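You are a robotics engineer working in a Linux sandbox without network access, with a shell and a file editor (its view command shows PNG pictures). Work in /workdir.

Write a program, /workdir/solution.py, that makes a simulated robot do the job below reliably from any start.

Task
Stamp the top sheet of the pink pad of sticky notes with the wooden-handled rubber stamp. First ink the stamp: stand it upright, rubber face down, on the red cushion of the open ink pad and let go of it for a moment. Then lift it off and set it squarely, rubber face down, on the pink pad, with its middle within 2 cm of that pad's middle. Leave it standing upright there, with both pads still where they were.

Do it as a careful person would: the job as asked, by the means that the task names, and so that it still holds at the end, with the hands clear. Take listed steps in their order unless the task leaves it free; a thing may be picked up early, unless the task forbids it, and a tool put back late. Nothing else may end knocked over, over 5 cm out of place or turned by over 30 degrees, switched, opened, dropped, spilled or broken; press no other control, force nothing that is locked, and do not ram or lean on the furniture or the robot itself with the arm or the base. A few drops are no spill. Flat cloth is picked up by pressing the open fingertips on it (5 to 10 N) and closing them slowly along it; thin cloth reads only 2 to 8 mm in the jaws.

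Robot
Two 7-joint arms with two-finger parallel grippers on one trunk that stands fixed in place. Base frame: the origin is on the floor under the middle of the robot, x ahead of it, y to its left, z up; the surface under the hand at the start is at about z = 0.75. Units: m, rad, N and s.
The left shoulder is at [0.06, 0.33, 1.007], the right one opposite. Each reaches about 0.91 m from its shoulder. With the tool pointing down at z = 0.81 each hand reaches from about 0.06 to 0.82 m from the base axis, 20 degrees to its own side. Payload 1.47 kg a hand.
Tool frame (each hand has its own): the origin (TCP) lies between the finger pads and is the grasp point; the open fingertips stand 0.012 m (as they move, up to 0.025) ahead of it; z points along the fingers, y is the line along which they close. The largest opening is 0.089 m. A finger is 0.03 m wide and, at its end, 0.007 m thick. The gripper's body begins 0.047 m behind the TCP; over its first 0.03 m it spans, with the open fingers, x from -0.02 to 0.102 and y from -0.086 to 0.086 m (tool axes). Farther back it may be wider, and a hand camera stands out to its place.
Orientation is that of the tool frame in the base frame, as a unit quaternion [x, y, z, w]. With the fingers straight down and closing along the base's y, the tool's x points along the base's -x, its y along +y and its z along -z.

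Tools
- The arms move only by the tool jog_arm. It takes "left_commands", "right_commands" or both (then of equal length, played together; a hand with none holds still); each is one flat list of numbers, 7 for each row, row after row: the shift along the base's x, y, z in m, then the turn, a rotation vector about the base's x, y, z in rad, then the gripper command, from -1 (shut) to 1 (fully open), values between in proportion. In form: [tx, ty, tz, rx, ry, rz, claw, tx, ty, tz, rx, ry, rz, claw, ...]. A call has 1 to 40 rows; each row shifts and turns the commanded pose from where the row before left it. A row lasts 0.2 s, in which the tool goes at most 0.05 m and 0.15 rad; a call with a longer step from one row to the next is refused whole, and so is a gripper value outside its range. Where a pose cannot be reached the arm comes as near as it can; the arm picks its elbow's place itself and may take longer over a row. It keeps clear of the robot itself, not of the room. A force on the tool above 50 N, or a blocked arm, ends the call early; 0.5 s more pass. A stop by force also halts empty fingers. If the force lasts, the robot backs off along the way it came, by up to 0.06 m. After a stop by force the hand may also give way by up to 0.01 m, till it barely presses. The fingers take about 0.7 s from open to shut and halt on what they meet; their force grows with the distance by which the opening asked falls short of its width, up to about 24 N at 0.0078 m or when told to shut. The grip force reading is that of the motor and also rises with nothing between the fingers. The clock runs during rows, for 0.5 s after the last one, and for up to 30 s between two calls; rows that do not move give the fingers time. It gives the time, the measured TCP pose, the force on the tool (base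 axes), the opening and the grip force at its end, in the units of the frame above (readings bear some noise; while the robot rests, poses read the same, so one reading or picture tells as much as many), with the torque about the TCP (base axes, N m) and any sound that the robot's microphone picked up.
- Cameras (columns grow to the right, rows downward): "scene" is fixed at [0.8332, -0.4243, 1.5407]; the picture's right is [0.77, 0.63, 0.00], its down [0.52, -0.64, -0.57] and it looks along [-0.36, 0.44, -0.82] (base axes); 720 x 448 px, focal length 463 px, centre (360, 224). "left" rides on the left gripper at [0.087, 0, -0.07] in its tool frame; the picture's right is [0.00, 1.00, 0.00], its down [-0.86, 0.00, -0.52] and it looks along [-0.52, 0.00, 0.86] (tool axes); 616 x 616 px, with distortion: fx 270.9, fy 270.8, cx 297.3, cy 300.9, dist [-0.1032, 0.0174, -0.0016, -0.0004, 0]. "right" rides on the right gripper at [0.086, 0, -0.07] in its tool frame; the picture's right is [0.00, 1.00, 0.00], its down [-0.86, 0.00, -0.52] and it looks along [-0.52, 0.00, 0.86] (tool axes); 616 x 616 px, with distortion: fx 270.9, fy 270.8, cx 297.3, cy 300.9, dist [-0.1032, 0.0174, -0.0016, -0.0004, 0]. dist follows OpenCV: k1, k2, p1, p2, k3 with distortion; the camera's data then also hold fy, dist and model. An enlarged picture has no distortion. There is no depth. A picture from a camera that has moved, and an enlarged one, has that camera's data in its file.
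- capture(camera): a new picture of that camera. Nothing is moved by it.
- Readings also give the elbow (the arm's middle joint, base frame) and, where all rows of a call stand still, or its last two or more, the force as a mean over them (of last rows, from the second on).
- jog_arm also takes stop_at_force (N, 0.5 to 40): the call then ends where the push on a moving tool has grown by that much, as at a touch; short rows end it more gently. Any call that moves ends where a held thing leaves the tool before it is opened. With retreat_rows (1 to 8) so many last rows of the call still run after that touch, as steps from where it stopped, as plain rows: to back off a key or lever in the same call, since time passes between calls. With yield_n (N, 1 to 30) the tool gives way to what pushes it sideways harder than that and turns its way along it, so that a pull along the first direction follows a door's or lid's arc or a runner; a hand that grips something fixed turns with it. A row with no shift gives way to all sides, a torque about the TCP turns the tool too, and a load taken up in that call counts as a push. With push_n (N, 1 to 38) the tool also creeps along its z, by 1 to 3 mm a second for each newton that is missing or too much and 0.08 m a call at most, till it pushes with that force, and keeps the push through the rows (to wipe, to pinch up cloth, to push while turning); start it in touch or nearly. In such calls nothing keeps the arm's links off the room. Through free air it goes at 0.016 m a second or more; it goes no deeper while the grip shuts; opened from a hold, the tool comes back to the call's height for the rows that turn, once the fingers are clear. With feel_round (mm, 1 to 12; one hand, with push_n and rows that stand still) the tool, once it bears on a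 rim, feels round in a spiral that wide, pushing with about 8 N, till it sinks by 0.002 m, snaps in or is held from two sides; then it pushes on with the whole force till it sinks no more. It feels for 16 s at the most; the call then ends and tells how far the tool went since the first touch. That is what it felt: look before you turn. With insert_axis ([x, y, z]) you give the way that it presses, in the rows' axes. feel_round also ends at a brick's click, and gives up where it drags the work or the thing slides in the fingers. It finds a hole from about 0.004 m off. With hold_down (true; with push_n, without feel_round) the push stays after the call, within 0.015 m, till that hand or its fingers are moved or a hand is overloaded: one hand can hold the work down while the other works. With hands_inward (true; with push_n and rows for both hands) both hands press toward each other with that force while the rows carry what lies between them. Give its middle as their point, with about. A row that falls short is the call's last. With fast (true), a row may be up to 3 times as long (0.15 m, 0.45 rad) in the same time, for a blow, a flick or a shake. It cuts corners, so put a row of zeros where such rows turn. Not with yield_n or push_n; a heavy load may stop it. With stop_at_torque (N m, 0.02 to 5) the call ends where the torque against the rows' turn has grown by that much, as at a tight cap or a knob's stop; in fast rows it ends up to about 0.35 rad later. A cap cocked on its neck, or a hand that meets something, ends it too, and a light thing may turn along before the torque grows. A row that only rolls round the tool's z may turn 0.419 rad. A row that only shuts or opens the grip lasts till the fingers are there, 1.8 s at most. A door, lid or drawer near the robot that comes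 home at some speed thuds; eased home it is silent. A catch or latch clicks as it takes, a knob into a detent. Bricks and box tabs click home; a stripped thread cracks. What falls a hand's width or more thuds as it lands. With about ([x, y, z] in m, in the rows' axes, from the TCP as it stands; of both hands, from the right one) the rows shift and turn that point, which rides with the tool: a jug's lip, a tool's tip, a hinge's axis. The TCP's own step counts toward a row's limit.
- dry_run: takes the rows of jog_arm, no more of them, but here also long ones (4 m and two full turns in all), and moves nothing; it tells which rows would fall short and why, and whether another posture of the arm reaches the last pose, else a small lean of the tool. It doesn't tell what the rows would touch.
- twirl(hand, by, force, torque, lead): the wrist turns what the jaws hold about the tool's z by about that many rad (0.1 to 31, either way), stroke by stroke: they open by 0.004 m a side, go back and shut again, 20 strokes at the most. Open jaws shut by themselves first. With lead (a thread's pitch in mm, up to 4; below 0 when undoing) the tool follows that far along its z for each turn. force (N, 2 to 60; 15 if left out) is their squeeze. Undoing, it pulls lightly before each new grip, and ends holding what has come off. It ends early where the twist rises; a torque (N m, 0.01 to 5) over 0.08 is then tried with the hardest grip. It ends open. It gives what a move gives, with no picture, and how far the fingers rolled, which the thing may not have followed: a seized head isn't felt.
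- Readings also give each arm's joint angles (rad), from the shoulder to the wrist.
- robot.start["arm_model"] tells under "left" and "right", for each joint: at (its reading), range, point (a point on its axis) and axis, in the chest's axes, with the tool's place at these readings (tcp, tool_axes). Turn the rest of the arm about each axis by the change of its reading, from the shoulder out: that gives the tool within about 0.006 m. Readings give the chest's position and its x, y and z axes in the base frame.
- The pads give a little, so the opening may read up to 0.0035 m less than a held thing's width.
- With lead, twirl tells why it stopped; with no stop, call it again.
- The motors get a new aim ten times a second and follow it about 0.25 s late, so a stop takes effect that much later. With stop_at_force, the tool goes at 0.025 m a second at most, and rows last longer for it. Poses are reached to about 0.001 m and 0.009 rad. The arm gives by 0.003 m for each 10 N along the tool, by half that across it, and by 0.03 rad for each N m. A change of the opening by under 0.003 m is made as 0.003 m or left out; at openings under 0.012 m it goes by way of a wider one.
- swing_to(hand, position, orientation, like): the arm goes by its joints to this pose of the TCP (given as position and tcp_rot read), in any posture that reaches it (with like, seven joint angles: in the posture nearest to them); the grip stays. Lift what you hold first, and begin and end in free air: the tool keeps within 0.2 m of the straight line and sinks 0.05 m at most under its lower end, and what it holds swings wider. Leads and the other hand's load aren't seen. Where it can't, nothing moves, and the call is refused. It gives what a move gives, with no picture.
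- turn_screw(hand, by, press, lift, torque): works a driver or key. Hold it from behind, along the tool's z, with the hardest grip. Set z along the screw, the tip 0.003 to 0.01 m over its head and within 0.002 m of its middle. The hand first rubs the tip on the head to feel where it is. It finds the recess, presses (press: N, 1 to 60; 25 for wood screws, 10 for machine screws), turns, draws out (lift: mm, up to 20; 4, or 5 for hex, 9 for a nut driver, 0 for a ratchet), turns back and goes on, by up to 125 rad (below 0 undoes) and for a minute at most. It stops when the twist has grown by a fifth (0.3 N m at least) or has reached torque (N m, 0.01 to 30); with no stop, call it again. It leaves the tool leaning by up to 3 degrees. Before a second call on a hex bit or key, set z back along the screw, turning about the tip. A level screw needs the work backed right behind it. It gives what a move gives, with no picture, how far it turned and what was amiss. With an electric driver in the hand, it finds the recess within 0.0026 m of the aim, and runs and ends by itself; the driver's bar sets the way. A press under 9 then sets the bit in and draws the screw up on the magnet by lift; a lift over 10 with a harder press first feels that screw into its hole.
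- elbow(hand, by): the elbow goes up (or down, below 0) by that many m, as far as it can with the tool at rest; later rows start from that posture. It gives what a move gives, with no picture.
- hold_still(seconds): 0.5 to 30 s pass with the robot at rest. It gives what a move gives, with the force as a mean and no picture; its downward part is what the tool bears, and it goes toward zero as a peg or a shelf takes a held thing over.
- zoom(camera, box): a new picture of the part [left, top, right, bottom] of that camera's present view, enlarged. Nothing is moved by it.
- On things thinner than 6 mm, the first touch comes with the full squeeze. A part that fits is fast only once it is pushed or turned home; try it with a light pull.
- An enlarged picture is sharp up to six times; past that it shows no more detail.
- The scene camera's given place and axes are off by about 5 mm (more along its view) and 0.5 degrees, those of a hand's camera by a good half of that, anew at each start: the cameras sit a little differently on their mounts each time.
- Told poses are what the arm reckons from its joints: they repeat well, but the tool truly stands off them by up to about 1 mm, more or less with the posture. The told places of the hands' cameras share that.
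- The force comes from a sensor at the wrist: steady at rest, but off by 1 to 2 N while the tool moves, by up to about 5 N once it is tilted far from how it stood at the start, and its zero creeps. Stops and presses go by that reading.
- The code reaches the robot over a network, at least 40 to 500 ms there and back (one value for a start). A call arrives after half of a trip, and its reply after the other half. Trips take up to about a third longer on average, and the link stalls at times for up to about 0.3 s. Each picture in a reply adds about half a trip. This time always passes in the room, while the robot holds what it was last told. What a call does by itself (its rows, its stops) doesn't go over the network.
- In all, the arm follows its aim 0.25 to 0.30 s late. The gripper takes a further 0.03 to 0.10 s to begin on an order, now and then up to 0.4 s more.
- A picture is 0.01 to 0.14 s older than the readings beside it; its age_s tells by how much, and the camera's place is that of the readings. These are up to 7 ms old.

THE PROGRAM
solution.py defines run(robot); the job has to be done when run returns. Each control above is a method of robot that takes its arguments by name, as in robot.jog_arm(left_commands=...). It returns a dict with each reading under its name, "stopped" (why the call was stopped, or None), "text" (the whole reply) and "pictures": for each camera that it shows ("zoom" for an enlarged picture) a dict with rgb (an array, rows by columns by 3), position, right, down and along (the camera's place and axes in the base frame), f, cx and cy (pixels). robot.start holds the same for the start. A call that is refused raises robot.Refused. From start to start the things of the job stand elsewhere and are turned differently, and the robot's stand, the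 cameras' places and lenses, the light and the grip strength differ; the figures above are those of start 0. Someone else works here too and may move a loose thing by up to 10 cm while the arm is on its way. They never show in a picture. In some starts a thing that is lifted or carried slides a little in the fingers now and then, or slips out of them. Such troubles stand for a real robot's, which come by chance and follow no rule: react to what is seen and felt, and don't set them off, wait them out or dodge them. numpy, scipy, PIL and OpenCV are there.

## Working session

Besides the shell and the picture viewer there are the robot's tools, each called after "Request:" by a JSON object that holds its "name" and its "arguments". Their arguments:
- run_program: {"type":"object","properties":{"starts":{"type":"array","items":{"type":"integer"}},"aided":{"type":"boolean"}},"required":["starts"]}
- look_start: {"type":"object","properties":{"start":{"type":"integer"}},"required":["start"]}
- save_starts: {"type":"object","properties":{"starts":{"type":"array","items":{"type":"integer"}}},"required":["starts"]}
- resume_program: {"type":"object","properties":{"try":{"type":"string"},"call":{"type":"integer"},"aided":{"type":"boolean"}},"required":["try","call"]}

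Start 0 reads:
time: 0.0
left_position: [0.4276, 0.1772, 1.0547]
left_tcp_rot: [0.0, 1.0, 0.0, 0.0]
left_contact_force: [0.0, 0.0, 0.0]
left_moment: [0.0, 0.0, 0.0]
left_opening: 0.0889
left_finger_force: 0.2
left_joint angles: [0.686, -0.286, -0.253, 2.073, -0.072, 1.346, -2.683]
left_elbow: [0.0418, 0.3617, 1.302]
right_position: [0.5305, -0.2823, 1.0109]
right_tcp_rot: [0.001, 1.0, 0.001, -0.001]
right_contact_force: [0.0, 0.0, 0.0]
right_moment: [0.0, 0.0, 0.0]
right_opening: 0.0889
right_finger_force: 0.0
right_joint angles: [-1.374, 0.463, 1.702, 1.906, -0.471, 1.33, -2.676]
right_elbow: [0.135, -0.4419, 1.2719]
chest position: [0.0001, 0.0001, 1.0071]
chest axes: [[1.0, -0.0002, 0.0], [0.0002, 1.0, 0.0], [0.0, 0.0, 1.0]]
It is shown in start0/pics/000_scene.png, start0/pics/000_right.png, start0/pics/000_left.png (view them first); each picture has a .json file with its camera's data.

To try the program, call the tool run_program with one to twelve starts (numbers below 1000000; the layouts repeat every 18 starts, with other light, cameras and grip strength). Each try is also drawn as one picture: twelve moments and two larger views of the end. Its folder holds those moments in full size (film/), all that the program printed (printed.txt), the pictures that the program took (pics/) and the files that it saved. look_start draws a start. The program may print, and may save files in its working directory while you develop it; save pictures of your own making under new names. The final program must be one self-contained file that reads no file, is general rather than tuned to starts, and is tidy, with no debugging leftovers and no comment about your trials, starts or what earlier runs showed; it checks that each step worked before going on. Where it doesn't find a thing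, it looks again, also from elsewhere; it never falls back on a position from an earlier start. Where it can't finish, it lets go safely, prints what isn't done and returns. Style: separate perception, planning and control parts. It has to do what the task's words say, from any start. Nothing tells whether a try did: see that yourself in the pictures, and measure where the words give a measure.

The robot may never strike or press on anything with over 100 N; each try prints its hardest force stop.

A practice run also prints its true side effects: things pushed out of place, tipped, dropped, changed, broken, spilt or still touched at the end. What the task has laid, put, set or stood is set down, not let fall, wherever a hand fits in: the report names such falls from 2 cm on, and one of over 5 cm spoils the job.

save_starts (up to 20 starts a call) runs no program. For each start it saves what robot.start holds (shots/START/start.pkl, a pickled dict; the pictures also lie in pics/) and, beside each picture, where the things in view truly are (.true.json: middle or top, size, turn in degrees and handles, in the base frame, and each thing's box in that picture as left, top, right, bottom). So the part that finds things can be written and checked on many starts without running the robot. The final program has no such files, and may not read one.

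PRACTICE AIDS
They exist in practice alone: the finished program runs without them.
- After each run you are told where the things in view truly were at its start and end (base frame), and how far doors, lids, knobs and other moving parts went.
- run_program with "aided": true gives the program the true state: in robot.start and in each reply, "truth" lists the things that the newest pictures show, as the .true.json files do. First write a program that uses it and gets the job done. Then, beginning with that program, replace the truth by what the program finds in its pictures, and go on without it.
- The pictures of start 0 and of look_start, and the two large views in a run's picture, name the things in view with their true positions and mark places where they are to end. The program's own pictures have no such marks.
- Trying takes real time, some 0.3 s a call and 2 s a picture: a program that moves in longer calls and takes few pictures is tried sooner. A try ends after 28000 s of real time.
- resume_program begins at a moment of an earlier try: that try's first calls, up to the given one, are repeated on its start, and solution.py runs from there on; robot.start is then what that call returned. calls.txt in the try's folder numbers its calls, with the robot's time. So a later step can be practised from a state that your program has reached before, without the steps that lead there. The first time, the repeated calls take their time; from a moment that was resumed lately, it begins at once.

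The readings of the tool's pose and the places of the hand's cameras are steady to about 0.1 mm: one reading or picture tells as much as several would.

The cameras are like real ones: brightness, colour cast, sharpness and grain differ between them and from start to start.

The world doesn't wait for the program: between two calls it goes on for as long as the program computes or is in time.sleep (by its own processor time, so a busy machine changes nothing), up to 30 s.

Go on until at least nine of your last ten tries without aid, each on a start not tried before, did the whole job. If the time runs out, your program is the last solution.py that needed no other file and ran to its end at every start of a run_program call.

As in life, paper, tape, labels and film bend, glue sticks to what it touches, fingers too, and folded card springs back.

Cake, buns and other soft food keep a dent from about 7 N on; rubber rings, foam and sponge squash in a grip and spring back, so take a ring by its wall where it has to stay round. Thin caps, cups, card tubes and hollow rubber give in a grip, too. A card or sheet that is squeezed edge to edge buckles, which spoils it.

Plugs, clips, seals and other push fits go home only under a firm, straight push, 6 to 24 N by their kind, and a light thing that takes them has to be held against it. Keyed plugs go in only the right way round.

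```bash
cd /workdir; ls -laR . | head -50; cat start0/pics/*.json; nproc; python3 -V; python3 -c "import cv2, scipy, numpy; print(cv2.__version__, scipy.__version__, numpy.__version__)"
```

```text
.:
total 16
drwxr-xr-x  4 agent agent 4096 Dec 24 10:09 .
drwxr-xr-x 22 root  root  4096 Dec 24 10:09 ..
drwxr-xr-x  2 agent agent 4096 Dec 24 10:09 pics
drwxr-xr-x  3 agent agent 4096 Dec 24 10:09 start0

./pics:
total 8
drwxr-xr-x 2 agent agent 4096 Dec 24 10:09 .
drwxr-xr-x 4 agent agent 4096 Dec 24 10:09 ..

./start0:
total 12
drwxr-xr-x 3 agent agent 4096 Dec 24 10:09 .
drwxr-xr-x 4 agent agent 4096 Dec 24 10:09 ..
drwxr-xr-x 2 agent agent 4096 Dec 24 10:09 pics

./start0/pics:
total 1344
drwxr-xr-x 2 agent agent   4096 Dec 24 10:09 .
drwxr-xr-x 3 agent agent   4096 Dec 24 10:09 ..
-rw-r--r-- 1 agent agent    276 Jan  1  1970 000_left.json
-rw-r--r-- 1 agent agent 473235 Jan  1  1970 000_left.png
-rw-r--r-- 1 agent agent    275 Jan  1  1970 000_right.json
-rw-r--r-- 1 agent agent 415972 Jan  1  1970 000_right.png
-rw-r--r-- 1 agent agent    198 Jan  1  1970 000_scene.json
-rw-r--r-- 1 agent agent 462679 Jan  1  1970 000_scene.png
{"position": [0.3408, 0.1766, 1.1237], "right": [0.0006, 1.0, -0.0005], "down": [0.8563, -0.0002, 0.5165], "along": [0.5165, -0.0007, -0.8563], "f": 270.9, "cx": 297.3, "cy": 300.9, "fy": 270.8, "dist": [-0.1032, 0.0174, -0.0016, -0.0004, 0], "model": "radial", "age_s": 0.04}{"position": [0.4433, -0.2822, 1.08], "right": [0.0011, 1.0, 0.0005], "down": [0.8575, -0.0012, 0.5145], "along": [0.5145, -0.0001, -0.8575], "f": 270.9, "cx": 297.3, "cy": 300.9, "fy": 270.8, "dist": [-0.1032, 0.0174, -0.0016, -0.0004, 0], "model": "radial", "age_s": 0.031}{"position": [0.8332, -0.4243, 1.5407], "right": [0.7739, 0.6333, 0.0], "down": [0.5198, -0.6352, -0.5713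], "along": [-0.3618, 0.4421, -0.8208], "f": 463.4, "cx": 360.0, "cy": 224.0, "age_s": 0.051}2
Python 3.13.15
4.12.0 1.16.1 2.3.5
```

View /workdir/start0/pics/000_scene.png

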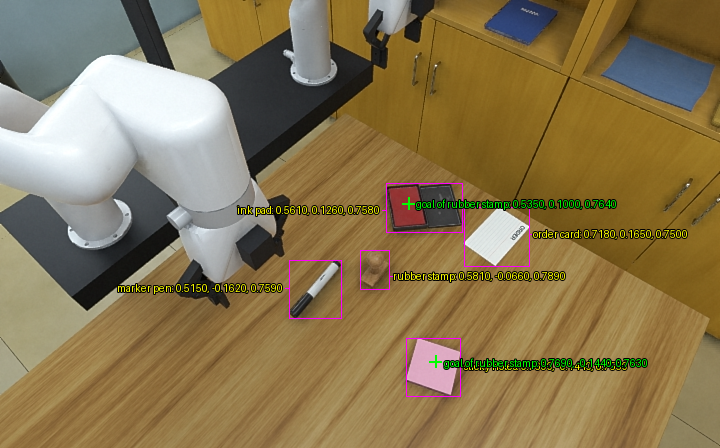

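View /workdir/start0/pics/000_right.png

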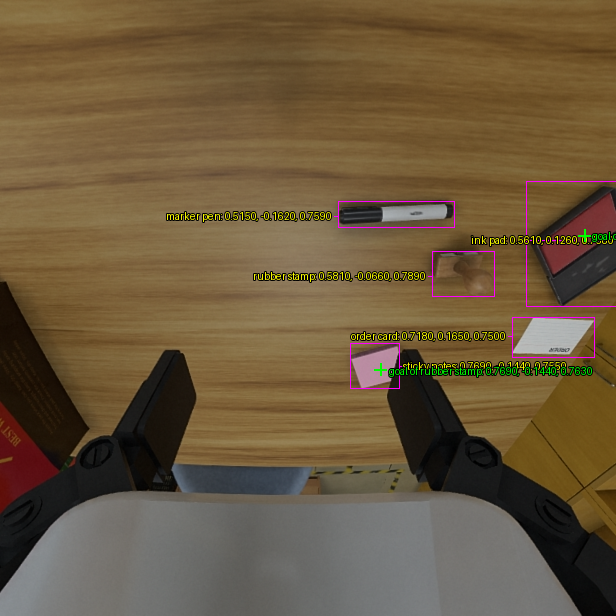

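View /workdir/start0/pics/000_left.png

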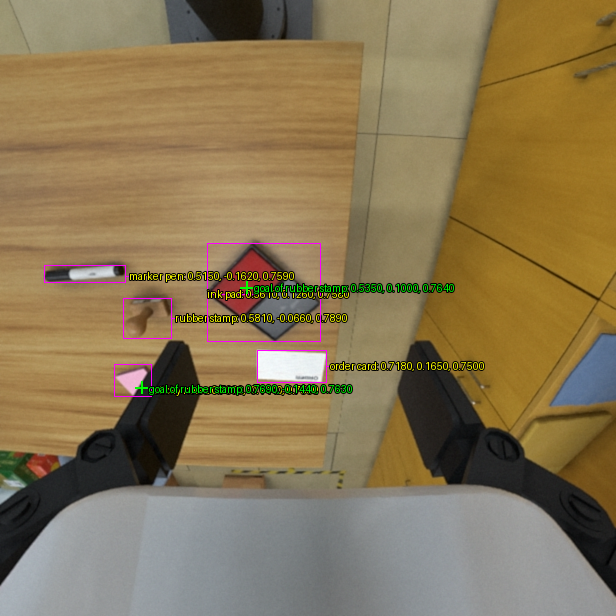

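Request:
{"name": "save_starts", "arguments": {"starts": [0,1,2,3,4,5,6,7,8,9,10,11,12,13,14,15,16,17]}}

```text
shots/0: start.pkl, pics/000_scene.true.json, pics/000_right.true.json, pics/000_left.true.json
shots/1: start.pkl, pics/000_scene.true.json, pics/000_right.true.json, pics/000_left.true.json
shots/2: start.pkl, pics/000_scene.true.json, pics/000_right.true.json, pics/000_left.true.json
shots/3: start.pkl, pics/000_scene.true.json, pics/000_right.true.json, pics/000_left.true.json
shots/4: start.pkl, pics/000_scene.true.json, pics/000_right.true.json, pics/000_left.true.json
shots/5: start.pkl, pics/000_scene.true.json, pics/000_right.true.json, pics/000_left.true.json
shots/6: start.pkl, pics/000_scene.true.json, pics/000_right.true.json, pics/000_left.true.json
shots/7: start.pkl, pics/000_scene.true.json, pics/000_right.true.json, pics/000_left.true.json
shots/8: start.pkl, pics/000_scene.true.json, pics/000_right.true.json, pics/000_left.true.json
shots/9: start.pkl, pics/000_scene.true.json, pics/000_right.true.json, pics/000_left.true.json
shots/10: start.pkl, pics/000_scene.true.json, pics/000_right.true.json, pics/000_left.true.json
shots/11: start.pkl, pics/000_scene.true.json, pics/000_right.true.json, pics/000_left.true.json
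shots/12: start.pkl, pics/000_scene.true.json, pics/000_right.true.json, pics/000_left.true.json
shots/13: start.pkl, pics/000_scene.true.json, pics/000_right.true.json, pics/000_left.true.json
shots/14: start.pkl, pics/000_scene.true.json, pics/000_right.true.json, pics/000_left.true.json
shots/15: start.pkl, pics/000_scene.true.json, pics/000_right.true.json, pics/000_left.true.json
shots/16: start.pkl, pics/000_scene.true.json, pics/000_right.true.json, pics/000_left.true.json
shots/17: start.pkl, pics/000_scene.true.json, pics/000_right.true.json, pics/000_left.true.json
```

```bash
cd /workdir; ls shots/0 shots/0/pics; cat shots/0/pics/000_scene.true.json; echo; python3 -c "
import pickle
s=pickle.load(open('shots/0/start.pkl','rb'))
for k,v in s.items():
    if k=='pictures':
        for c,p in v.items(): print(c,{a:(b if a!='rgb' else b.shape) for a,b in p.items()})
    else: print(k,repr(v))
"
cat > montage.py <<'E'
import sys,cv2,numpy as np
def montage(files,out,cols,scale=1.0,labels=None):
    ims=[]
    for i,f in enumerate(files):
        im=cv2.imread(f) if isinstance(f,str) else f
        im=cv2.resize(im,None,fx=scale,fy=scale,interpolation=cv2.INTER_AREA)
        cv2.putText(im,str(labels[i]) if labels else (f if isinstance(f,str) else str(i)),(4,16),0,0.55,(0,255,255),2)
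        ims.append(im)
    h=max(i.shape[0] for i in ims); w=max(i.shape[1] for i in ims)
    rows=(len(ims)+cols-1)//cols
    M=np.zeros((rows*h,cols*w,3),np.uint8)
    for i,im in enumerate(ims):
        M[i//cols*h:i//cols*h+im.shape[0],i%cols*w:i%cols*w+im.shape[1]]=im
    cv2.imwrite(out,M)
if __name__=='__main__':
    montage(sys.argv[4:],sys.argv[1],int(sys.argv[2]),float(sys.argv[3]))
E
python3 montage.py pics/m1.png 3 0.9 shots/{0,1,2,3,4,5,6,7,8}/pics/000_scene.png
python3 montage.py pics/m2.png 3 0.9 shots/{9,10,11,12,13,14,15,16,17}/pics/000_scene.png
```

```text
shots/0:
pics
start.pkl

shots/0/pics:
000_left.json
000_left.png
000_left.true.json
000_right.json
000_right.png
000_right.true.json
000_scene.json
000_scene.png
000_scene.true.json
{"time_s": 0.0, "things": [{"name": "rubber stamp", "centre": [0.581, -0.066, 0.789], "size": [0.062, 0.032, 0.078], "yaw": -85.0, "tilt": 0, "foot_top_z": [0.75, 0.828], "handles": [[0.581, -0.066, 0.811]], "box": [360, 250, 389, 289]}, {"name": "ink pad", "top": [0.535, 0.1, 0.764], "size": [0.096, 0.058], "yaw": -45.0}, {"name": "sticky notes", "centre": [0.769, -0.144, 0.755], "size": [0.076, 0.076, 0.01], "yaw": -160.0, "tilt": 0, "foot_top_z": [0.75, 0.76], "box": [406, 338, 460, 396]}, {"name": "marker pen", "centre": [0.515, -0.162, 0.759], "size": [0.135, 0.02, 0.018], "yaw": -86.0, "tilt": 0, "foot_top_z": [0.75, 0.768], "box": [289, 260, 341, 318]}, {"name": "ink pad", "centre": [0.561, 0.126, 0.758], "size": [0.11, 0.144, 0.016], "yaw": -45.0, "tilt": 0, "foot_top_z": [0.75, 0.766], "box": [386, 183, 462, 232]}, {"name": "order card", "centre": [0.718, 0.165, 0.75], "corners": [[0.76, 0.226, 0.75], [0.685, 0.231, 0.75], [0.676, 0.104, 0.75], [0.751, 0.099, 0.75]], "top_z": 0.75, "own_corners": [[0.685, 0.231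, 0.75], [0.676, 0.104, 0.75], [0.751, 0.099, 0.75], [0.76, 0.226, 0.75]], "lies_open": 1.0, "box": [464, 207, 529, 266]}]}
stopped None
text 'time: 0.0\nleft_position: [0.4276, 0.1772, 1.0547]\nleft_tcp_rot: [0.0, 1.0, 0.0, 0.0]\nleft_contact_force: [0.0, 0.0, 0.0]\nleft_moment: [0.0, 0.0, 0.0]\nleft_opening: 0.0889\nleft_finger_force: 0.2\nleft_joint angles: [0.686, -0.286, -0.253, 2.073, -0.072, 1.346, -2.683]\nleft_elbow: [0.0418, 0.3617, 1.302]\nright_position: [0.5305, -0.2823, 1.0109]\nright_tcp_rot: [0.001, 1.0, 0.001, -0.001]\nright_contact_force: [0.0, 0.0, 0.0]\nright_moment: [0.0, 0.0, 0.0]\nright_opening: 0.0889\nright_finger_force: 0.0\nright_joint angles: [-1.374, 0.463, 1.702, 1.906, -0.471, 1.33, -2.676]\nright_elbow: [0.135, -0.4419, 1.2719]\nchest position: [0.0001, 0.0001, 1.0071]\nchest axes: [[1.0, -0.0002, 0.0], [0.0002, 1.0, 0.0], [0.0, 0.0, 1.0]]'
time 0.0
left_position [0.4276, 0.1772, 1.0547]
left_tcp_rot [0.0, 1.0, 0.0, 0.0]
left_contact_force [0.0, 0.0, 0.0]
left_moment [0.0, 0.0, 0.0]
left_opening 0.0889
left_finger_force 0.2
left_joint angles [0.686, -0.286, -0.253, 2.073, -0.072, 1.346, -2.683]
left_elbow [0.0418, 0.3617, 1.302]
right_position [0.5305, -0.2823, 1.0109]
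right_tcp_rot [0.001, 1.0, 0.001, -0.001]
right_contact_force [0.0, 0.0, 0.0]
right_moment [0.0, 0.0, 0.0]
right_opening 0.0889
right_finger_force 0.0
right_joint angles [-1.374, 0.463, 1.702, 1.906, -0.471, 1.33, -2.676]
right_elbow [0.135, -0.4419, 1.2719]
chest position [0.0001, 0.0001, 1.0071]
chest axes [[1.0, -0.0002, 0.0], [0.0002, 1.0, 0.0], [0.0, 0.0, 1.0]]
scene {'position': array([ 0.8332, -0.4243,  1.5407]), 'right': array([0.7739, 0.6333, 0.    ]), 'down': array([ 0.5198, -0.6352, -0.5713]), 'along': array([-0.3618,  0.4421, -0.8208]), 'f': 463.4, 'cx': 360.0, 'cy': 224.0, 'age_s': 0.051, 'rgb': (448, 720, 3)}
right {'position': array([ 0.4433, -0.2822,  1.08  ]), 'right': array([1.1e-03, 1.0e+00, 5.0e-04]), 'down': array([ 0.8575, -0.0012,  0.5145]), 'along': array([ 5.145e-01, -1.000e-04, -8.575e-01]), 'f': 270.9, 'cx': 297.3, 'cy': 300.9, 'fy': 270.8, 'dist': array([-0.1032,  0.0174, -0.0016, -0.0004,  0.    ]), 'model': 'radial', 'age_s': 0.031, 'rgb': (616, 616, 3)}
left {'position': array([0.3408, 0.1766, 1.1237]), 'right': array([ 6.e-04,  1.e+00, -5.e-04]), 'down': array([ 8.563e-01, -2.000e-04,  5.165e-01]), 'along': array([ 5.165e-01, -7.000e-04, -8.563e-01]), 'f': 270.9, 'cx': 297.3, 'cy': 300.9, 'fy': 270.8, 'dist': array([-0.1032,  0.0174, -0.0016, -0.0004,  0.    ]), 'model': 'radial', 'age_s': 0.04, 'rgb': (616, 616, 3)}
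arm_model {'left': {'at': [0.68591, -0.28606, -0.25255, 2.07363, -0.07226, 1.3453, -2.68257], 'range': [[-3.05433, 3.05433], [-2.02458, 2.05949], [-3.05433, 3.05433], [-0.05236, 3.15905], [-3.05433, 3.05433], [-1.65806, 3.10669], [-3.05433, 3.05433]], 'point': [[0.06, 0.33, 0.0], [0.06, 0.33, 0.0], [-0.004, 0.3824, 0.2811], [0.0421, 0.3616, 0.2954], [0.3593, 0.211, 0.2945], [0.3593, 0.211, 0.2945], [0.4274, 0.1773, 0.1975]], 'axis': [[0.0, 0.0, -1.0], [0.6334, 0.7739, 0.0], [0.2184, -0.1787, -0.9594], [0.4277, 0.9012, -0.0705], [-0.8738, 0.4322, 0.2229], [0.4433, 0.8964, -0.0001], [-0.0005, 0.0004, 1.0]], 'slides': [False, False, False, False, False, False, False], 'tcp': [0.4275, 0.1772, 0.0477], 'tool_axes': [[-1.0, 0.0003, -0.0005], [0.0003, 1.0, -0.0004], [0.0005, -0.0004, -1.0]]}, 'right': {'at': [-1.37323, 0.46234, 1.70239, 1.90555, -0.47089, 1.33064, -2.67507], 'range': [[-3.05433, 3.05433], [-2.02458, 2.05949], [-3.05433, 3.05433], [-0.05236, 3.15905], [-3.05433, 3.05433], [-1.65806, 3.10669], [-3.05433, 3.05433]], 'point': [[0.06, -0.33, 0.0], [0.06, -0.33, 0.0], [0.0857, -0.4581, 0.2622], [0.1355, -0.4419, 0.2653], [0.4632, -0.3166, 0.2506], [0.4632, -0.3166, 0.2506], [0.5309, -0.2823, 0.1535]], 'axis': [[0.0, 0.0, 1.0], [0.9805, 0.1963, 0.0], [0.0876, -0.4373, 0.895], [-0.3029, 0.8443, 0.4421], [0.8676, 0.4363, -0.2387], [-0.4489, 0.8936, 0.0017], [-0.0016, 0.0011, -1.0]], 'slides': [False, False, False, False, False, False, False], 'tcp': [0.5307, -0.2822, 0.0037], 'tool_axes': [[-1.0, 0.0009, 0.0016], [0.0009, 1.0, 0.0011], [-0.0016, 0.0011, -1.0]]}}
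```

View /workdir/pics/m1.png

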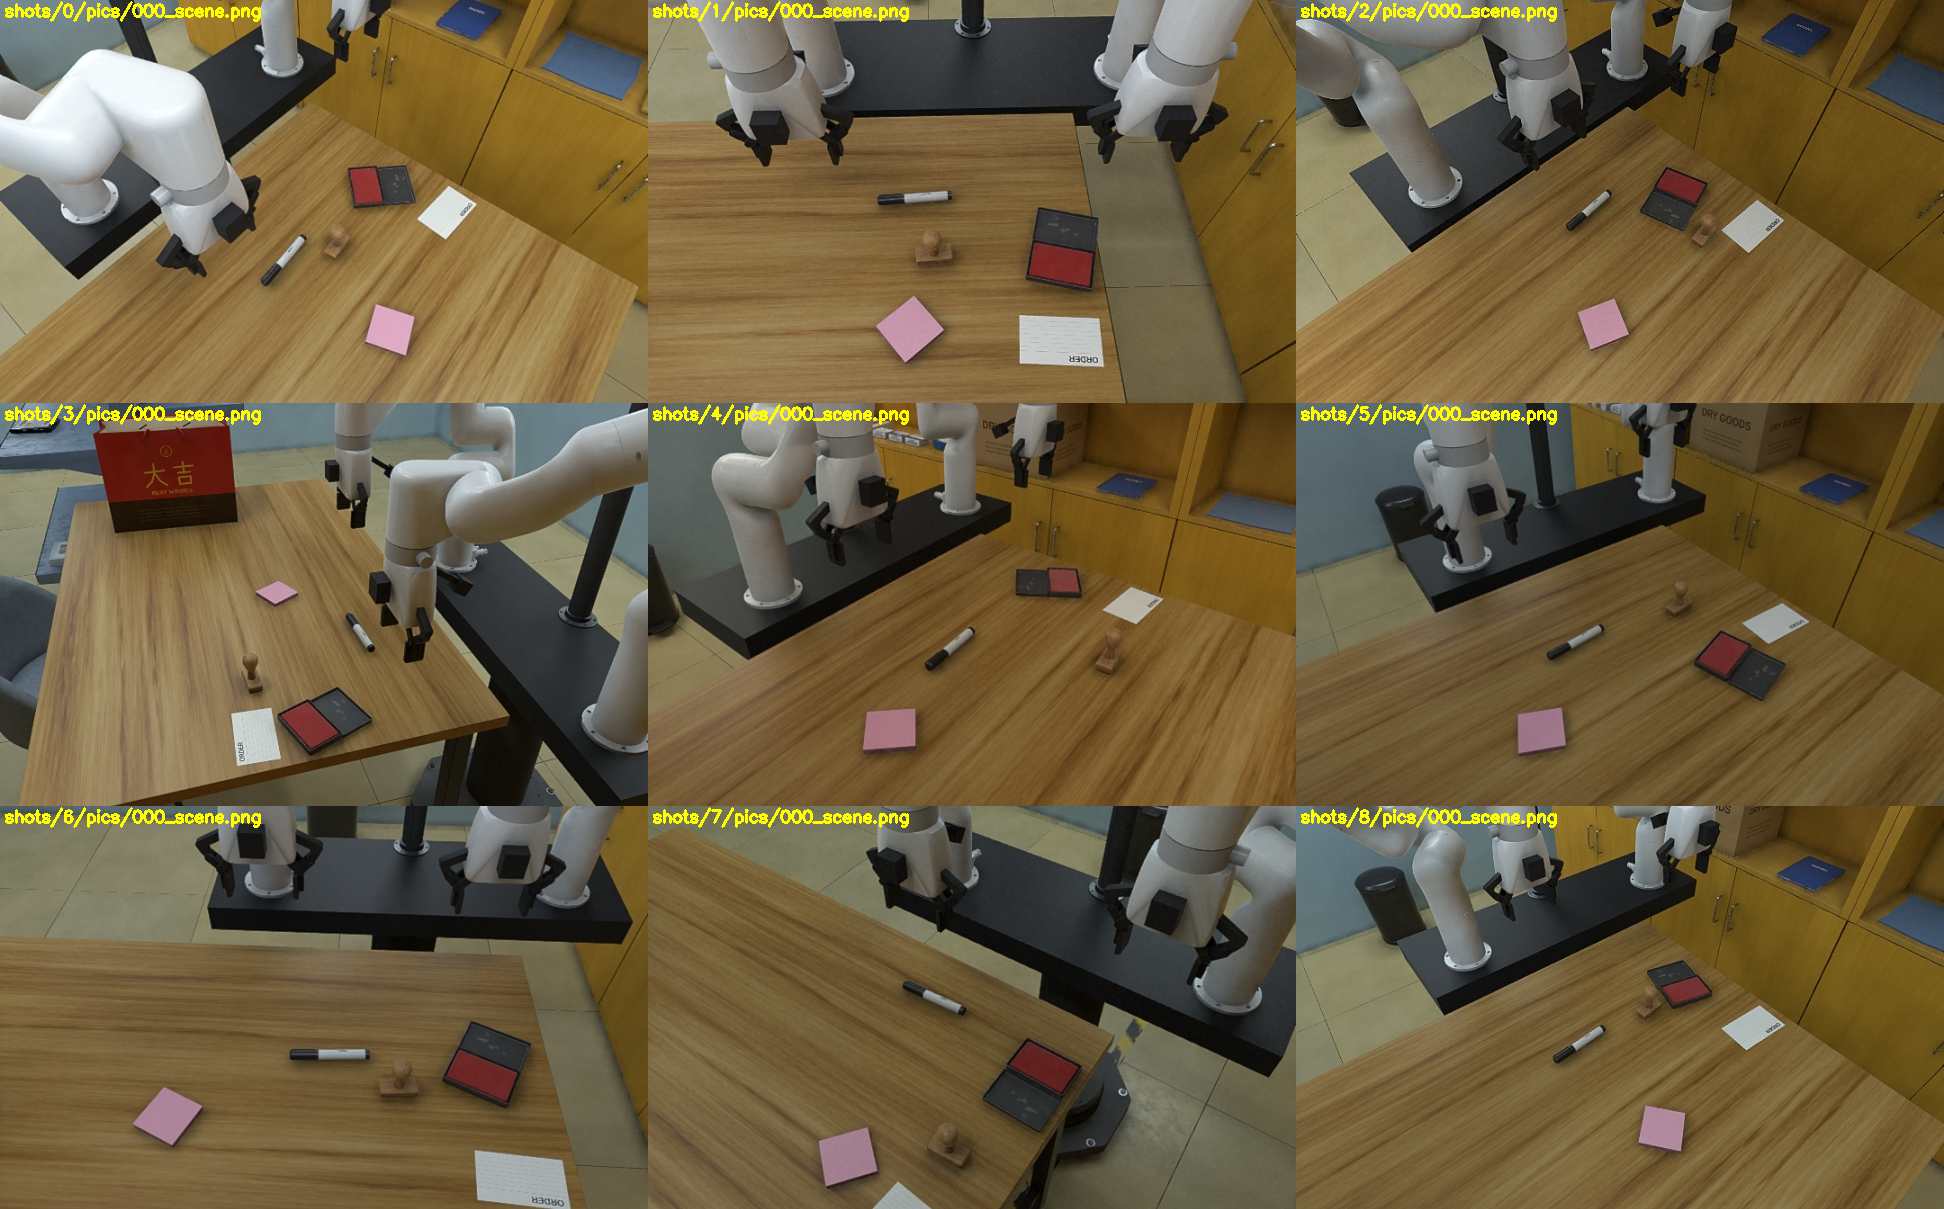

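View /workdir/pics/m2.png

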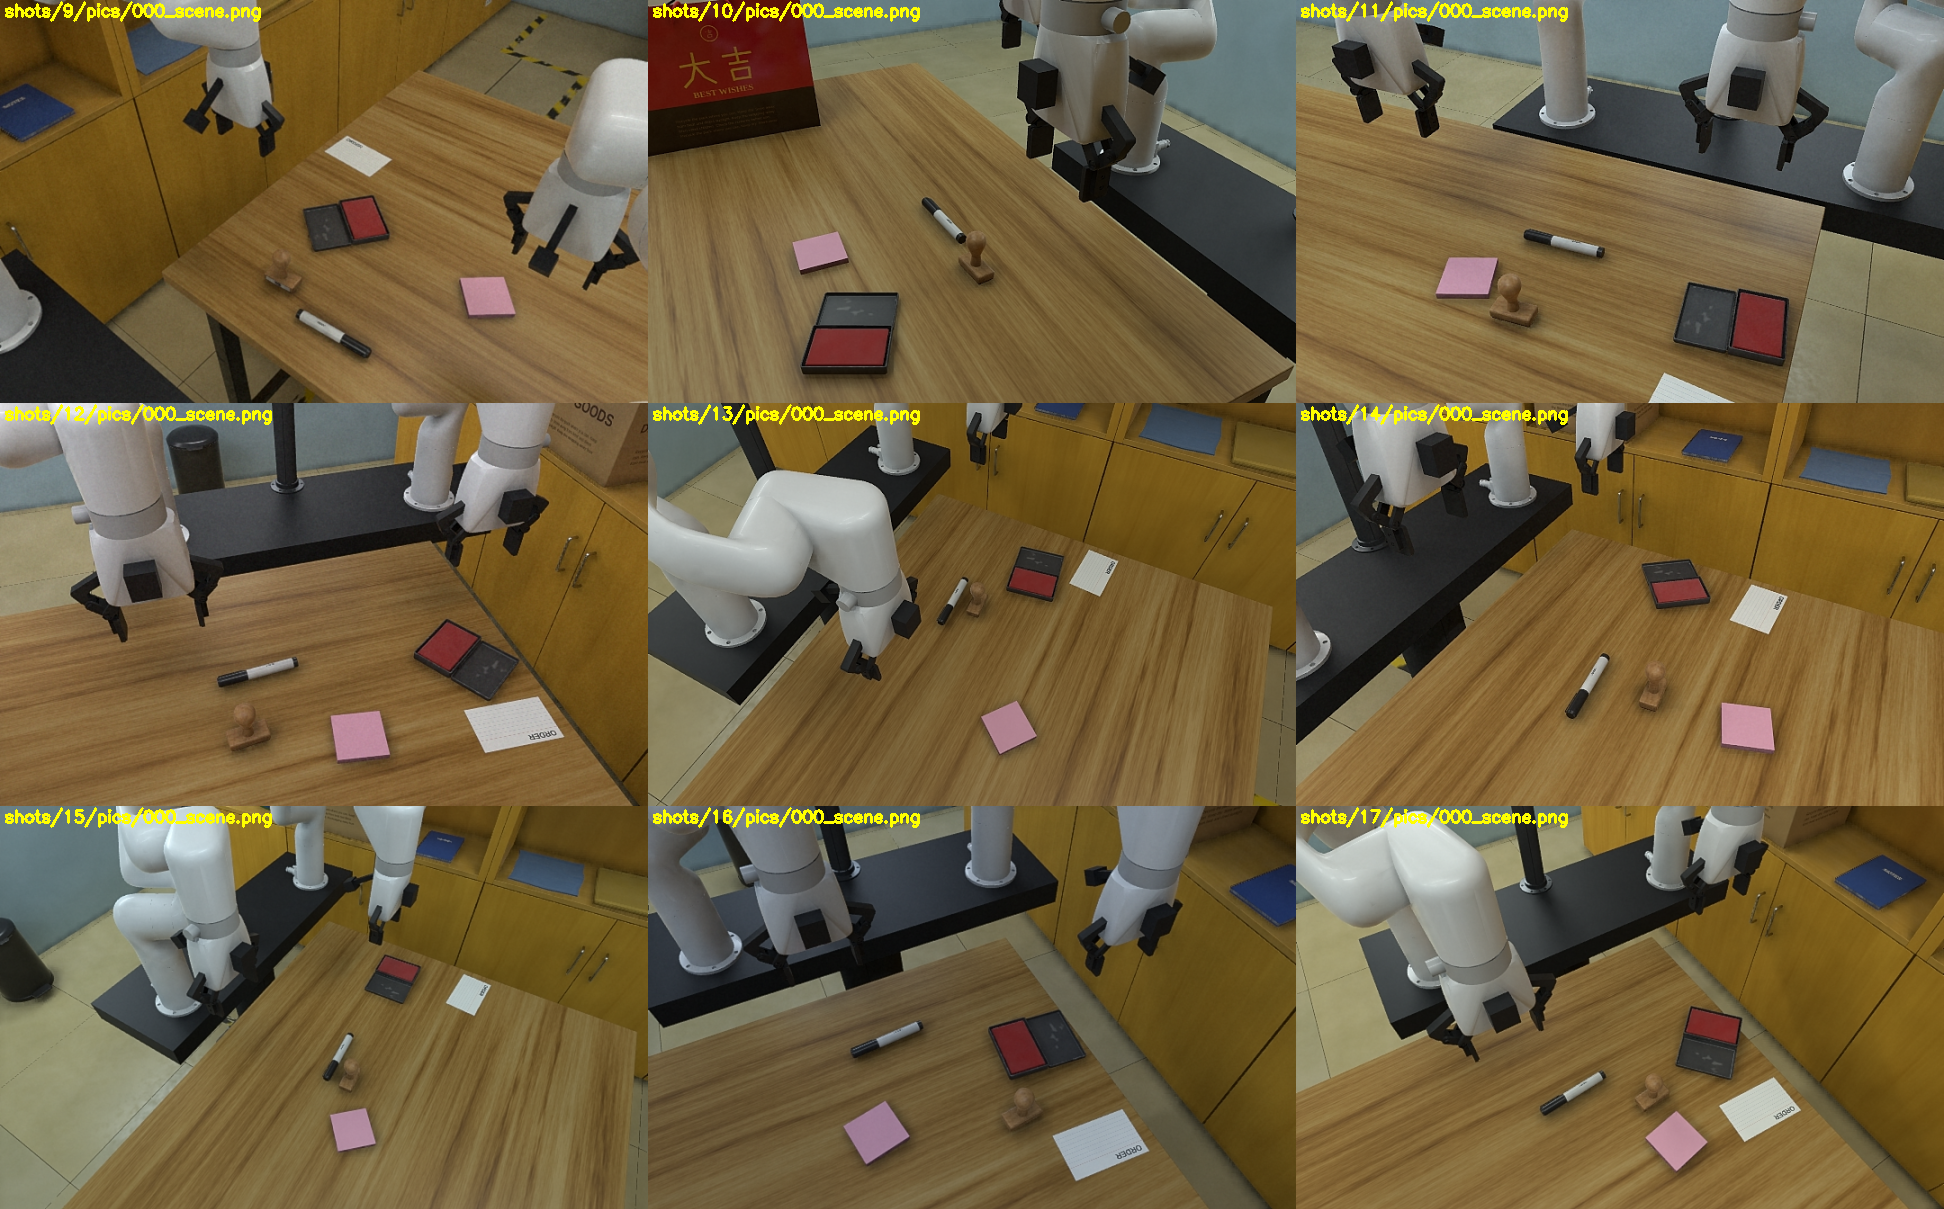

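```bash
cd /workdir; cat > truth.py <<'E'
import json,pickle,numpy as np
def truth(n):
    T={}
    for c in ('scene','left','right'):
        for t in json.load(open(f'shots/{n}/pics/000_{c}.true.json'))['things']:
            k=t['name']
            if k=='ink pad' and 'top' in t: k='cushion'
            T.setdefault(k,t)
    return T
def start(n): return pickle.load(open(f'shots/{n}/start.pkl','rb'))
if __name__=='__main__':
  for n in range(18):
    T=truth(n); s=start(n)
    st=T['rubber stamp'];c=T['cushion'];p=T['sticky notes']
    print(n,'stamp',st['centre'],st['size'],st['yaw'],st['handles'][0][2],'| cush',c['top'],c['size'],c['yaw'],'| notes',p['centre'],p['size'],p['yaw'])
    print('     L',s['left_position'],s['left_tcp_rot'],'R',s['right_position'],s['right_tcp_rot'],'chest',s['chest position'],'cam',s['pictures']['scene']['position'],s['pictures']['scene']['f'], [k for k in T if k not in('rubber stamp','cushion','sticky notes','ink pad','marker pen','order card')])
E
python3 truth.py
python3 montage.py pics/m3.png 6 0.53 shots/{0,1,2,3,4,5,6,7,8,9,10,11,12,13,14,15,16,17}/pics/000_left.png
python3 montage.py pics/m4.png 6 0.53 shots/{0,1,2,3,4,5,6,7,8,9,10,11,12,13,14,15,16,17}/pics/000_right.png
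```

```text
0 stamp [0.581, -0.066, 0.789] [0.062, 0.032, 0.078] -85.0 0.811 | cush [0.535, 0.1, 0.764] [0.096, 0.058] -45.0 | notes [0.769, -0.144, 0.755] [0.076, 0.076, 0.01] -160.0
     L [0.4276, 0.1772, 1.0547] [0.0, 1.0, 0.0, 0.0] R [0.5305, -0.2823, 1.0109] [0.001, 1.0, 0.001, -0.001] chest [0.0001, 0.0001, 1.0071] cam [ 0.8332 -0.4243  1.5407] 463.4 []
1 stamp [0.517, -0.083, 0.789] [0.062, 0.032, 0.078] -85.0 0.811 | cush [0.543, 0.13, 0.764] [0.096, 0.058] 76.0 | notes [0.645, -0.119, 0.755] [0.076, 0.076, 0.01] -140.0
     L [0.4905, 0.2114, 0.9972] [0.0, 1.0, 0.0, 0.0] R [0.469, -0.2547, 0.9802] [0.0, 1.0, 0.0, 0.0] chest [-0.0, 0.0, 1.0069] cam [ 0.9184 -0.0301  1.5223] 560.5 []
2 stamp [0.608, 0.014, 0.789] [0.062, 0.032, 0.078] -85.0 0.811 | cush [0.486, 0.079, 0.764] [0.096, 0.058] -164.0 | notes [0.595, -0.279, 0.755] [0.076, 0.076, 0.01] -23.0
     L [0.4482, 0.1164, 1.0316] [0.0, 1.0, 0.001, 0.0] R [0.4178, -0.1993, 1.0568] [0.0, 1.0, 0.0, 0.0] chest [-0.0001, 0.0001, 1.0069] cam [ 0.8086 -0.4438  1.517 ] 454.3 []
3 stamp [0.698, 0.026, 0.789] [0.062, 0.032, 0.078] -85.0 0.811 | cush [0.619, 0.178, 0.764] [0.096, 0.058] 110.0 | notes [0.579, -0.282, 0.755] [0.076, 0.076, 0.01] 118.0
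     L [0.4793, 0.2328, 0.9789] [0.0, 1.0, -0.001, 0.001] R [0.4285, -0.1748, 1.0056] [0.0, 1.0, 0.0, 0.0] chest [-0.0, -0.0002, 1.0071] cam [0.7995 0.8721 1.5132] 615.4 []
4 stamp [0.762, -0.101, 0.789] [0.062, 0.032, 0.078] -85.0 0.811 | cush [0.559, 0.093, 0.764] [0.096, 0.058] 124.0 | notes [0.573, -0.458, 0.755] [0.076, 0.076, 0.01] -46.0
     L [0.4485, 0.1145, 0.9772] [0.0, 1.0, 0.0, 0.0] R [0.4171, -0.3448, 0.9752] [-0.001, 1.0, 0.001, 0.001] chest [-0.0001, -0.0001, 1.0072] cam [ 0.9952 -0.7946  1.3252] 543.2 []
5 stamp [0.558, -0.025, 0.789] [0.062, 0.032, 0.078] -85.0 0.811 | cush [0.722, -0.057, 0.764] [0.096, 0.058] -75.0 | notes [0.66, -0.431, 0.755] [0.076, 0.076, 0.01] 155.0
     L [0.3891, 0.0469, 1.0576] [0.0, 1.0, 0.0, 0.0] R [0.4391, -0.3878, 0.9955] [0.0, 1.0, 0.0, 0.001] chest [0.0001, 0.0001, 1.007] cam [ 1.0757 -0.578   1.3807] 476.9 []
6 stamp [0.626, -0.057, 0.789] [0.062, 0.032, 0.078] -85.0 0.811 | cush [0.597, 0.079, 0.764] [0.096, 0.058] 64.0 | notes [0.697, -0.415, 0.755] [0.076, 0.076, 0.01] 155.0
     L [0.4586, 0.0599, 1.0032] [0.0, 1.0, -0.001, -0.001] R [0.4727, -0.2735, 1.0305] [0.0, 1.0, -0.003, 0.001] chest [0.0001, -0.0001, 1.007] cam [ 1.1302 -0.1478  1.5137] 615.4 []
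7 stamp [0.647, 0.09, 0.789] [0.062, 0.032, 0.078] -85.0 0.811 | cush [0.432, 0.132, 0.764] [0.096, 0.058] -90.0 | notes [0.74, -0.031, 0.755] [0.076, 0.076, 0.01] 143.0
     L [0.3923, 0.2451, 1.0471] [0.0, 1.0, -0.001, 0.001] R [0.4524, -0.0979, 1.0075] [0.001, 1.0, 0.001, 0.0] chest [0.0001, 0.0001, 1.0071] cam [0.9514 0.35   1.5314] 615.4 []
8 stamp [0.532, -0.088, 0.789] [0.062, 0.032, 0.078] -85.0 0.811 | cush [0.544, 0.021, 0.764] [0.096, 0.058] 75.0 | notes [0.773, -0.27, 0.755] [0.076, 0.076, 0.01] -141.0
     L [0.4582, 0.065, 1.0197] [0.0, 1.0, 0.0, 0.0] R [0.312, -0.237, 0.9886] [0.001, 1.0, 0.0, 0.0] chest [0.0001, -0.0002, 1.0071] cam [ 0.9969 -0.5523  1.4467] 450.6 []
9 stamp [0.407, 0.015, 0.789] [0.062, 0.032, 0.078] -85.0 0.811 | cush [0.609, -0.012, 0.764] [0.096, 0.058] 51.0 | notes [0.59, -0.279, 0.755] [0.076, 0.076, 0.01] 130.0
     L [0.4827, 0.1494, 0.9574] [0.0, 1.0, 0.0, 0.0] R [0.5442, -0.3571, 0.9527] [0.0, 1.0, 0.0, 0.001] chest [-0.0001, 0.0001, 1.007] cam [-0.0209 -0.4122  1.5176] 615.4 []
10 stamp [0.525, -0.156, 0.789] [0.062, 0.032, 0.078] -85.0 0.811 | cush [0.752, -0.089, 0.764] [0.096, 0.058] 152.0 | notes [0.732, -0.31, 0.755] [0.076, 0.076, 0.01] 176.0
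     L [0.5167, 0.0243, 1.0362] [0.0, 1.0, 0.0, 0.0] R [0.3874, -0.2534, 1.0583] [0.001, 1.0, 0.001, 0.001] chest [0.0001, -0.0001, 1.007] cam [0.838  0.4226 1.3311] 615.4 []
11 stamp [0.62, -0.12, 0.789] [0.062, 0.032, 0.078] -85.0 0.811 | cush [0.508, 0.199, 0.764] [0.096, 0.058] -173.0 | notes [0.587, -0.221, 0.755] [0.076, 0.076, 0.01] 113.0
     L [0.444, 0.1305, 0.9871] [0.0, 1.0, 0.0, 0.0] R [0.5489, -0.3128, 0.9856] [0.0, 1.0, -0.002, 0.001] chest [-0.0001, 0.0001, 1.007] cam [1.0423 0.2215 1.3537] 615.4 []
12 stamp [0.632, -0.228, 0.789] [0.062, 0.032, 0.078] -85.0 0.811 | cush [0.553, 0.136, 0.764] [0.096, 0.058] -57.0 | notes [0.677, -0.07, 0.755] [0.076, 0.076, 0.01] -99.0
     L [0.546, 0.16, 0.9585] [0.0, 1.0, 0.0, 0.0] R [0.5709, -0.3075, 0.9609] [0.001, 1.0, 0.0, 0.001] chest [0.0001, -0.0001, 1.007] cam [ 1.0642 -0.2336  1.4103] 558.1 []
13 stamp [0.513, -0.055, 0.789] [0.062, 0.032, 0.078] -85.0 0.811 | cush [0.601, 0.059, 0.764] [0.096, 0.058] 9.0 | notes [0.689, -0.281, 0.755] [0.076, 0.076, 0.01] 52.0
     L [0.4474, 0.1199, 1.0382] [-0.001, 1.0, 0.0, 0.0] R [0.4962, -0.3293, 0.9688] [0.0, 1.0, 0.0, 0.0] chest [0.0002, 0.0001, 1.007] cam [ 0.7498 -0.5768  1.5225] 475.8 []
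14 stamp [0.668, -0.13, 0.789] [0.062, 0.032, 0.078] -85.0 0.811 | cush [0.612, 0.13, 0.764] [0.096, 0.058] 36.0 | notes [0.82, -0.125, 0.755] [0.076, 0.076, 0.01] -72.0
     L [0.4458, 0.1239, 0.9765] [0.002, 1.0, 0.001, 0.0] R [0.395, -0.2406, 1.0576] [-0.001, 1.0, 0.0, 0.001] chest [0.0002, 0.0, 1.0073] cam [ 0.8397 -0.6139  1.3851] 546.7 []
15 stamp [0.566, -0.323, 0.789] [0.062, 0.032, 0.078] -85.0 0.811 | cush [0.521, 0.046, 0.764] [0.096, 0.058] -177.0 | notes [0.624, -0.423, 0.755] [0.076, 0.076, 0.01] 42.0
     L [0.4921, -0.0335, 0.9485] [0.001, 1.0, 0.0, 0.0] R [0.3543, -0.3978, 0.9986] [0.0, 1.0, 0.0, 0.0] chest [-0.0001, 0.0, 1.0069] cam [ 0.7286 -0.712   1.5046] 423.3 []
16 stamp [0.676, 0.076, 0.789] [0.062, 0.032, 0.078] -85.0 0.811 | cush [0.559, 0.132, 0.764] [0.096, 0.058] -6.0 | notes [0.604, -0.144, 0.755] [0.076, 0.076, 0.01] 101.0
     L [0.5865, 0.279, 0.9502] [0.0, 1.0, 0.0, 0.001] R [0.4436, -0.1339, 0.9806] [0.001, 1.0, 0.0, 0.0] chest [0.0001, -0.0001, 1.0069] cam [ 0.9684 -0.1488  1.4808] 549.1 []
17 stamp [0.599, -0.092, 0.789] [0.062, 0.032, 0.078] -85.0 0.811 | cush [0.535, 0.101, 0.764] [0.096, 0.058] -138.0 | notes [0.689, -0.103, 0.755] [0.076, 0.076, 0.01] -81.0
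     L [0.4433, 0.1333, 1.0185] [0.0, 1.0, 0.0, 0.0] R [0.4999, -0.2904, 0.9922] [0.0, 1.0, 0.0, 0.0] chest [0.0001, -0.0, 1.007] cam [ 0.8847 -0.338   1.5063] 498.7 []
```

View /workdir/pics/m3.png

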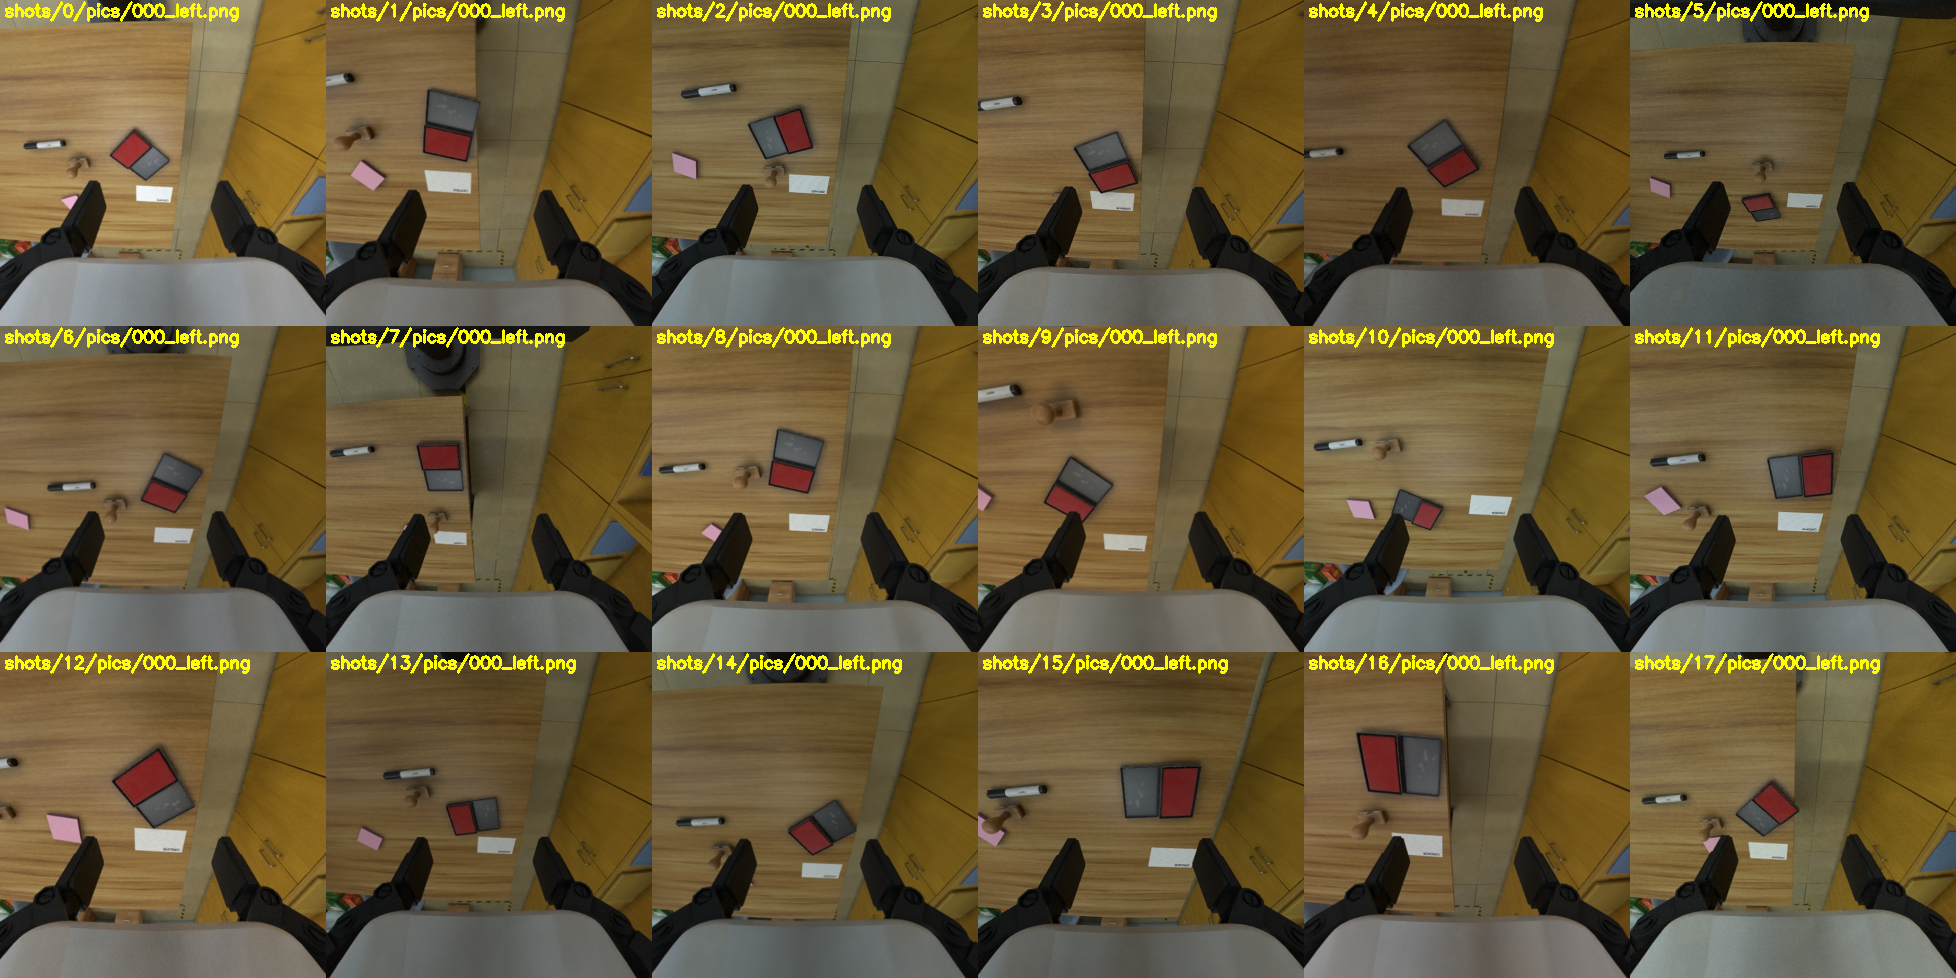

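```bash
cd /workdir; cat > solution.py <<'E'
import numpy as np, pickle
from scipy.spatial.transform import Rotation as Rot
def rows_to(p0,R0,p1,R1,claw):
    d=np.array(p1)-p0; r=(R1*R0.inv()).as_rotvec()
    n=int(max(1,np.ceil(np.linalg.norm(d)/0.04),np.ceil(np.linalg.norm(r)/0.13)))
    return [float(v) for v in list(d/n)+list(r/n)+[claw]]*n
def run(robot):
    s=robot.start
    print(s['truth'])
    st=[t for t in s['truth'] if t['name']=='rubber stamp'][0]
    c=np.array(st['centre'])
    cam=s['pictures']['scene']
    d=c-cam['position']; u=cam['cx']+cam['f']*d@cam['right']/(d@cam['along']); v=cam['cy']+cam['f']*d@cam['down']/(d@cam['along'])
    z=robot.zoom(camera='scene',box=[int(u-40),int(v-40),int(u+40),int(v+40)])
    print({k:(v if k!='pictures' else {a:{x:(y if x!='rgb' else y.shape) for x,y in b.items()} for a,b in v.items()}) for k,v in z.items() if k!='truth'})
    cur=s
    down=Rot.from_quat([0,1,0,0])
    def go(p,R,claw=1):
        nonlocal cur
        rows=rows_to(np.array(cur['right_position']),Rot.from_quat(cur['right_tcp_rot']),p,R,claw)
        print('DRY',robot.dry_run(right_commands=rows))
        cur=robot.jog_arm(right_commands=rows)
        print({k:(v if k!='pictures' else list(v)) for k,v in cur.items() if k not in('truth','text')}); 
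    R=Rot.from_euler('z',25,degrees=True)*Rot.from_euler('y',-25,degrees=True)*down
    h=c+[0,0,0.022]
    go(h-0.13*R.apply([0,0,1]),R)
    print(cur['text'])
    z=robot.capture(camera='right'); print(z['text'])
    z=robot.zoom(camera='right',box=[200,200,400,400]); print(z['text'])
    go(h-0.06*R.apply([0,0,1]),R)
    z=robot.zoom(camera='right',box=[170,180,430,440]); 
    go(h,R)
    cur=robot.jog_arm(right_commands=[0,0,0,0,0,0,-1]); print(cur['text'])
    z=robot.zoom(camera='right',box=[170,180,430,440]); 
    go(h+[0,0,0.03],R,-1)
    print(robot.hold_still(seconds=1)['text'])
    z=robot.zoom(camera='scene',box=[int(u-60),int(v-60),int(u+60),int(v+60)])
    cur=robot.jog_arm(right_commands=[0,0,-0.01,0,0,0,-1]*4,stop_at_force=3); print(cur['text'])
    cur=robot.jog_arm(right_commands=[0,0,0,0,0,0,1]); print(cur['text'])
    go(h-0.13*R.apply([0,0,1]),R)
    print(robot.dry_run(right_commands=[0.5,0,0,0,0,0,1])['text'])
E
```

```text
(no output)
```

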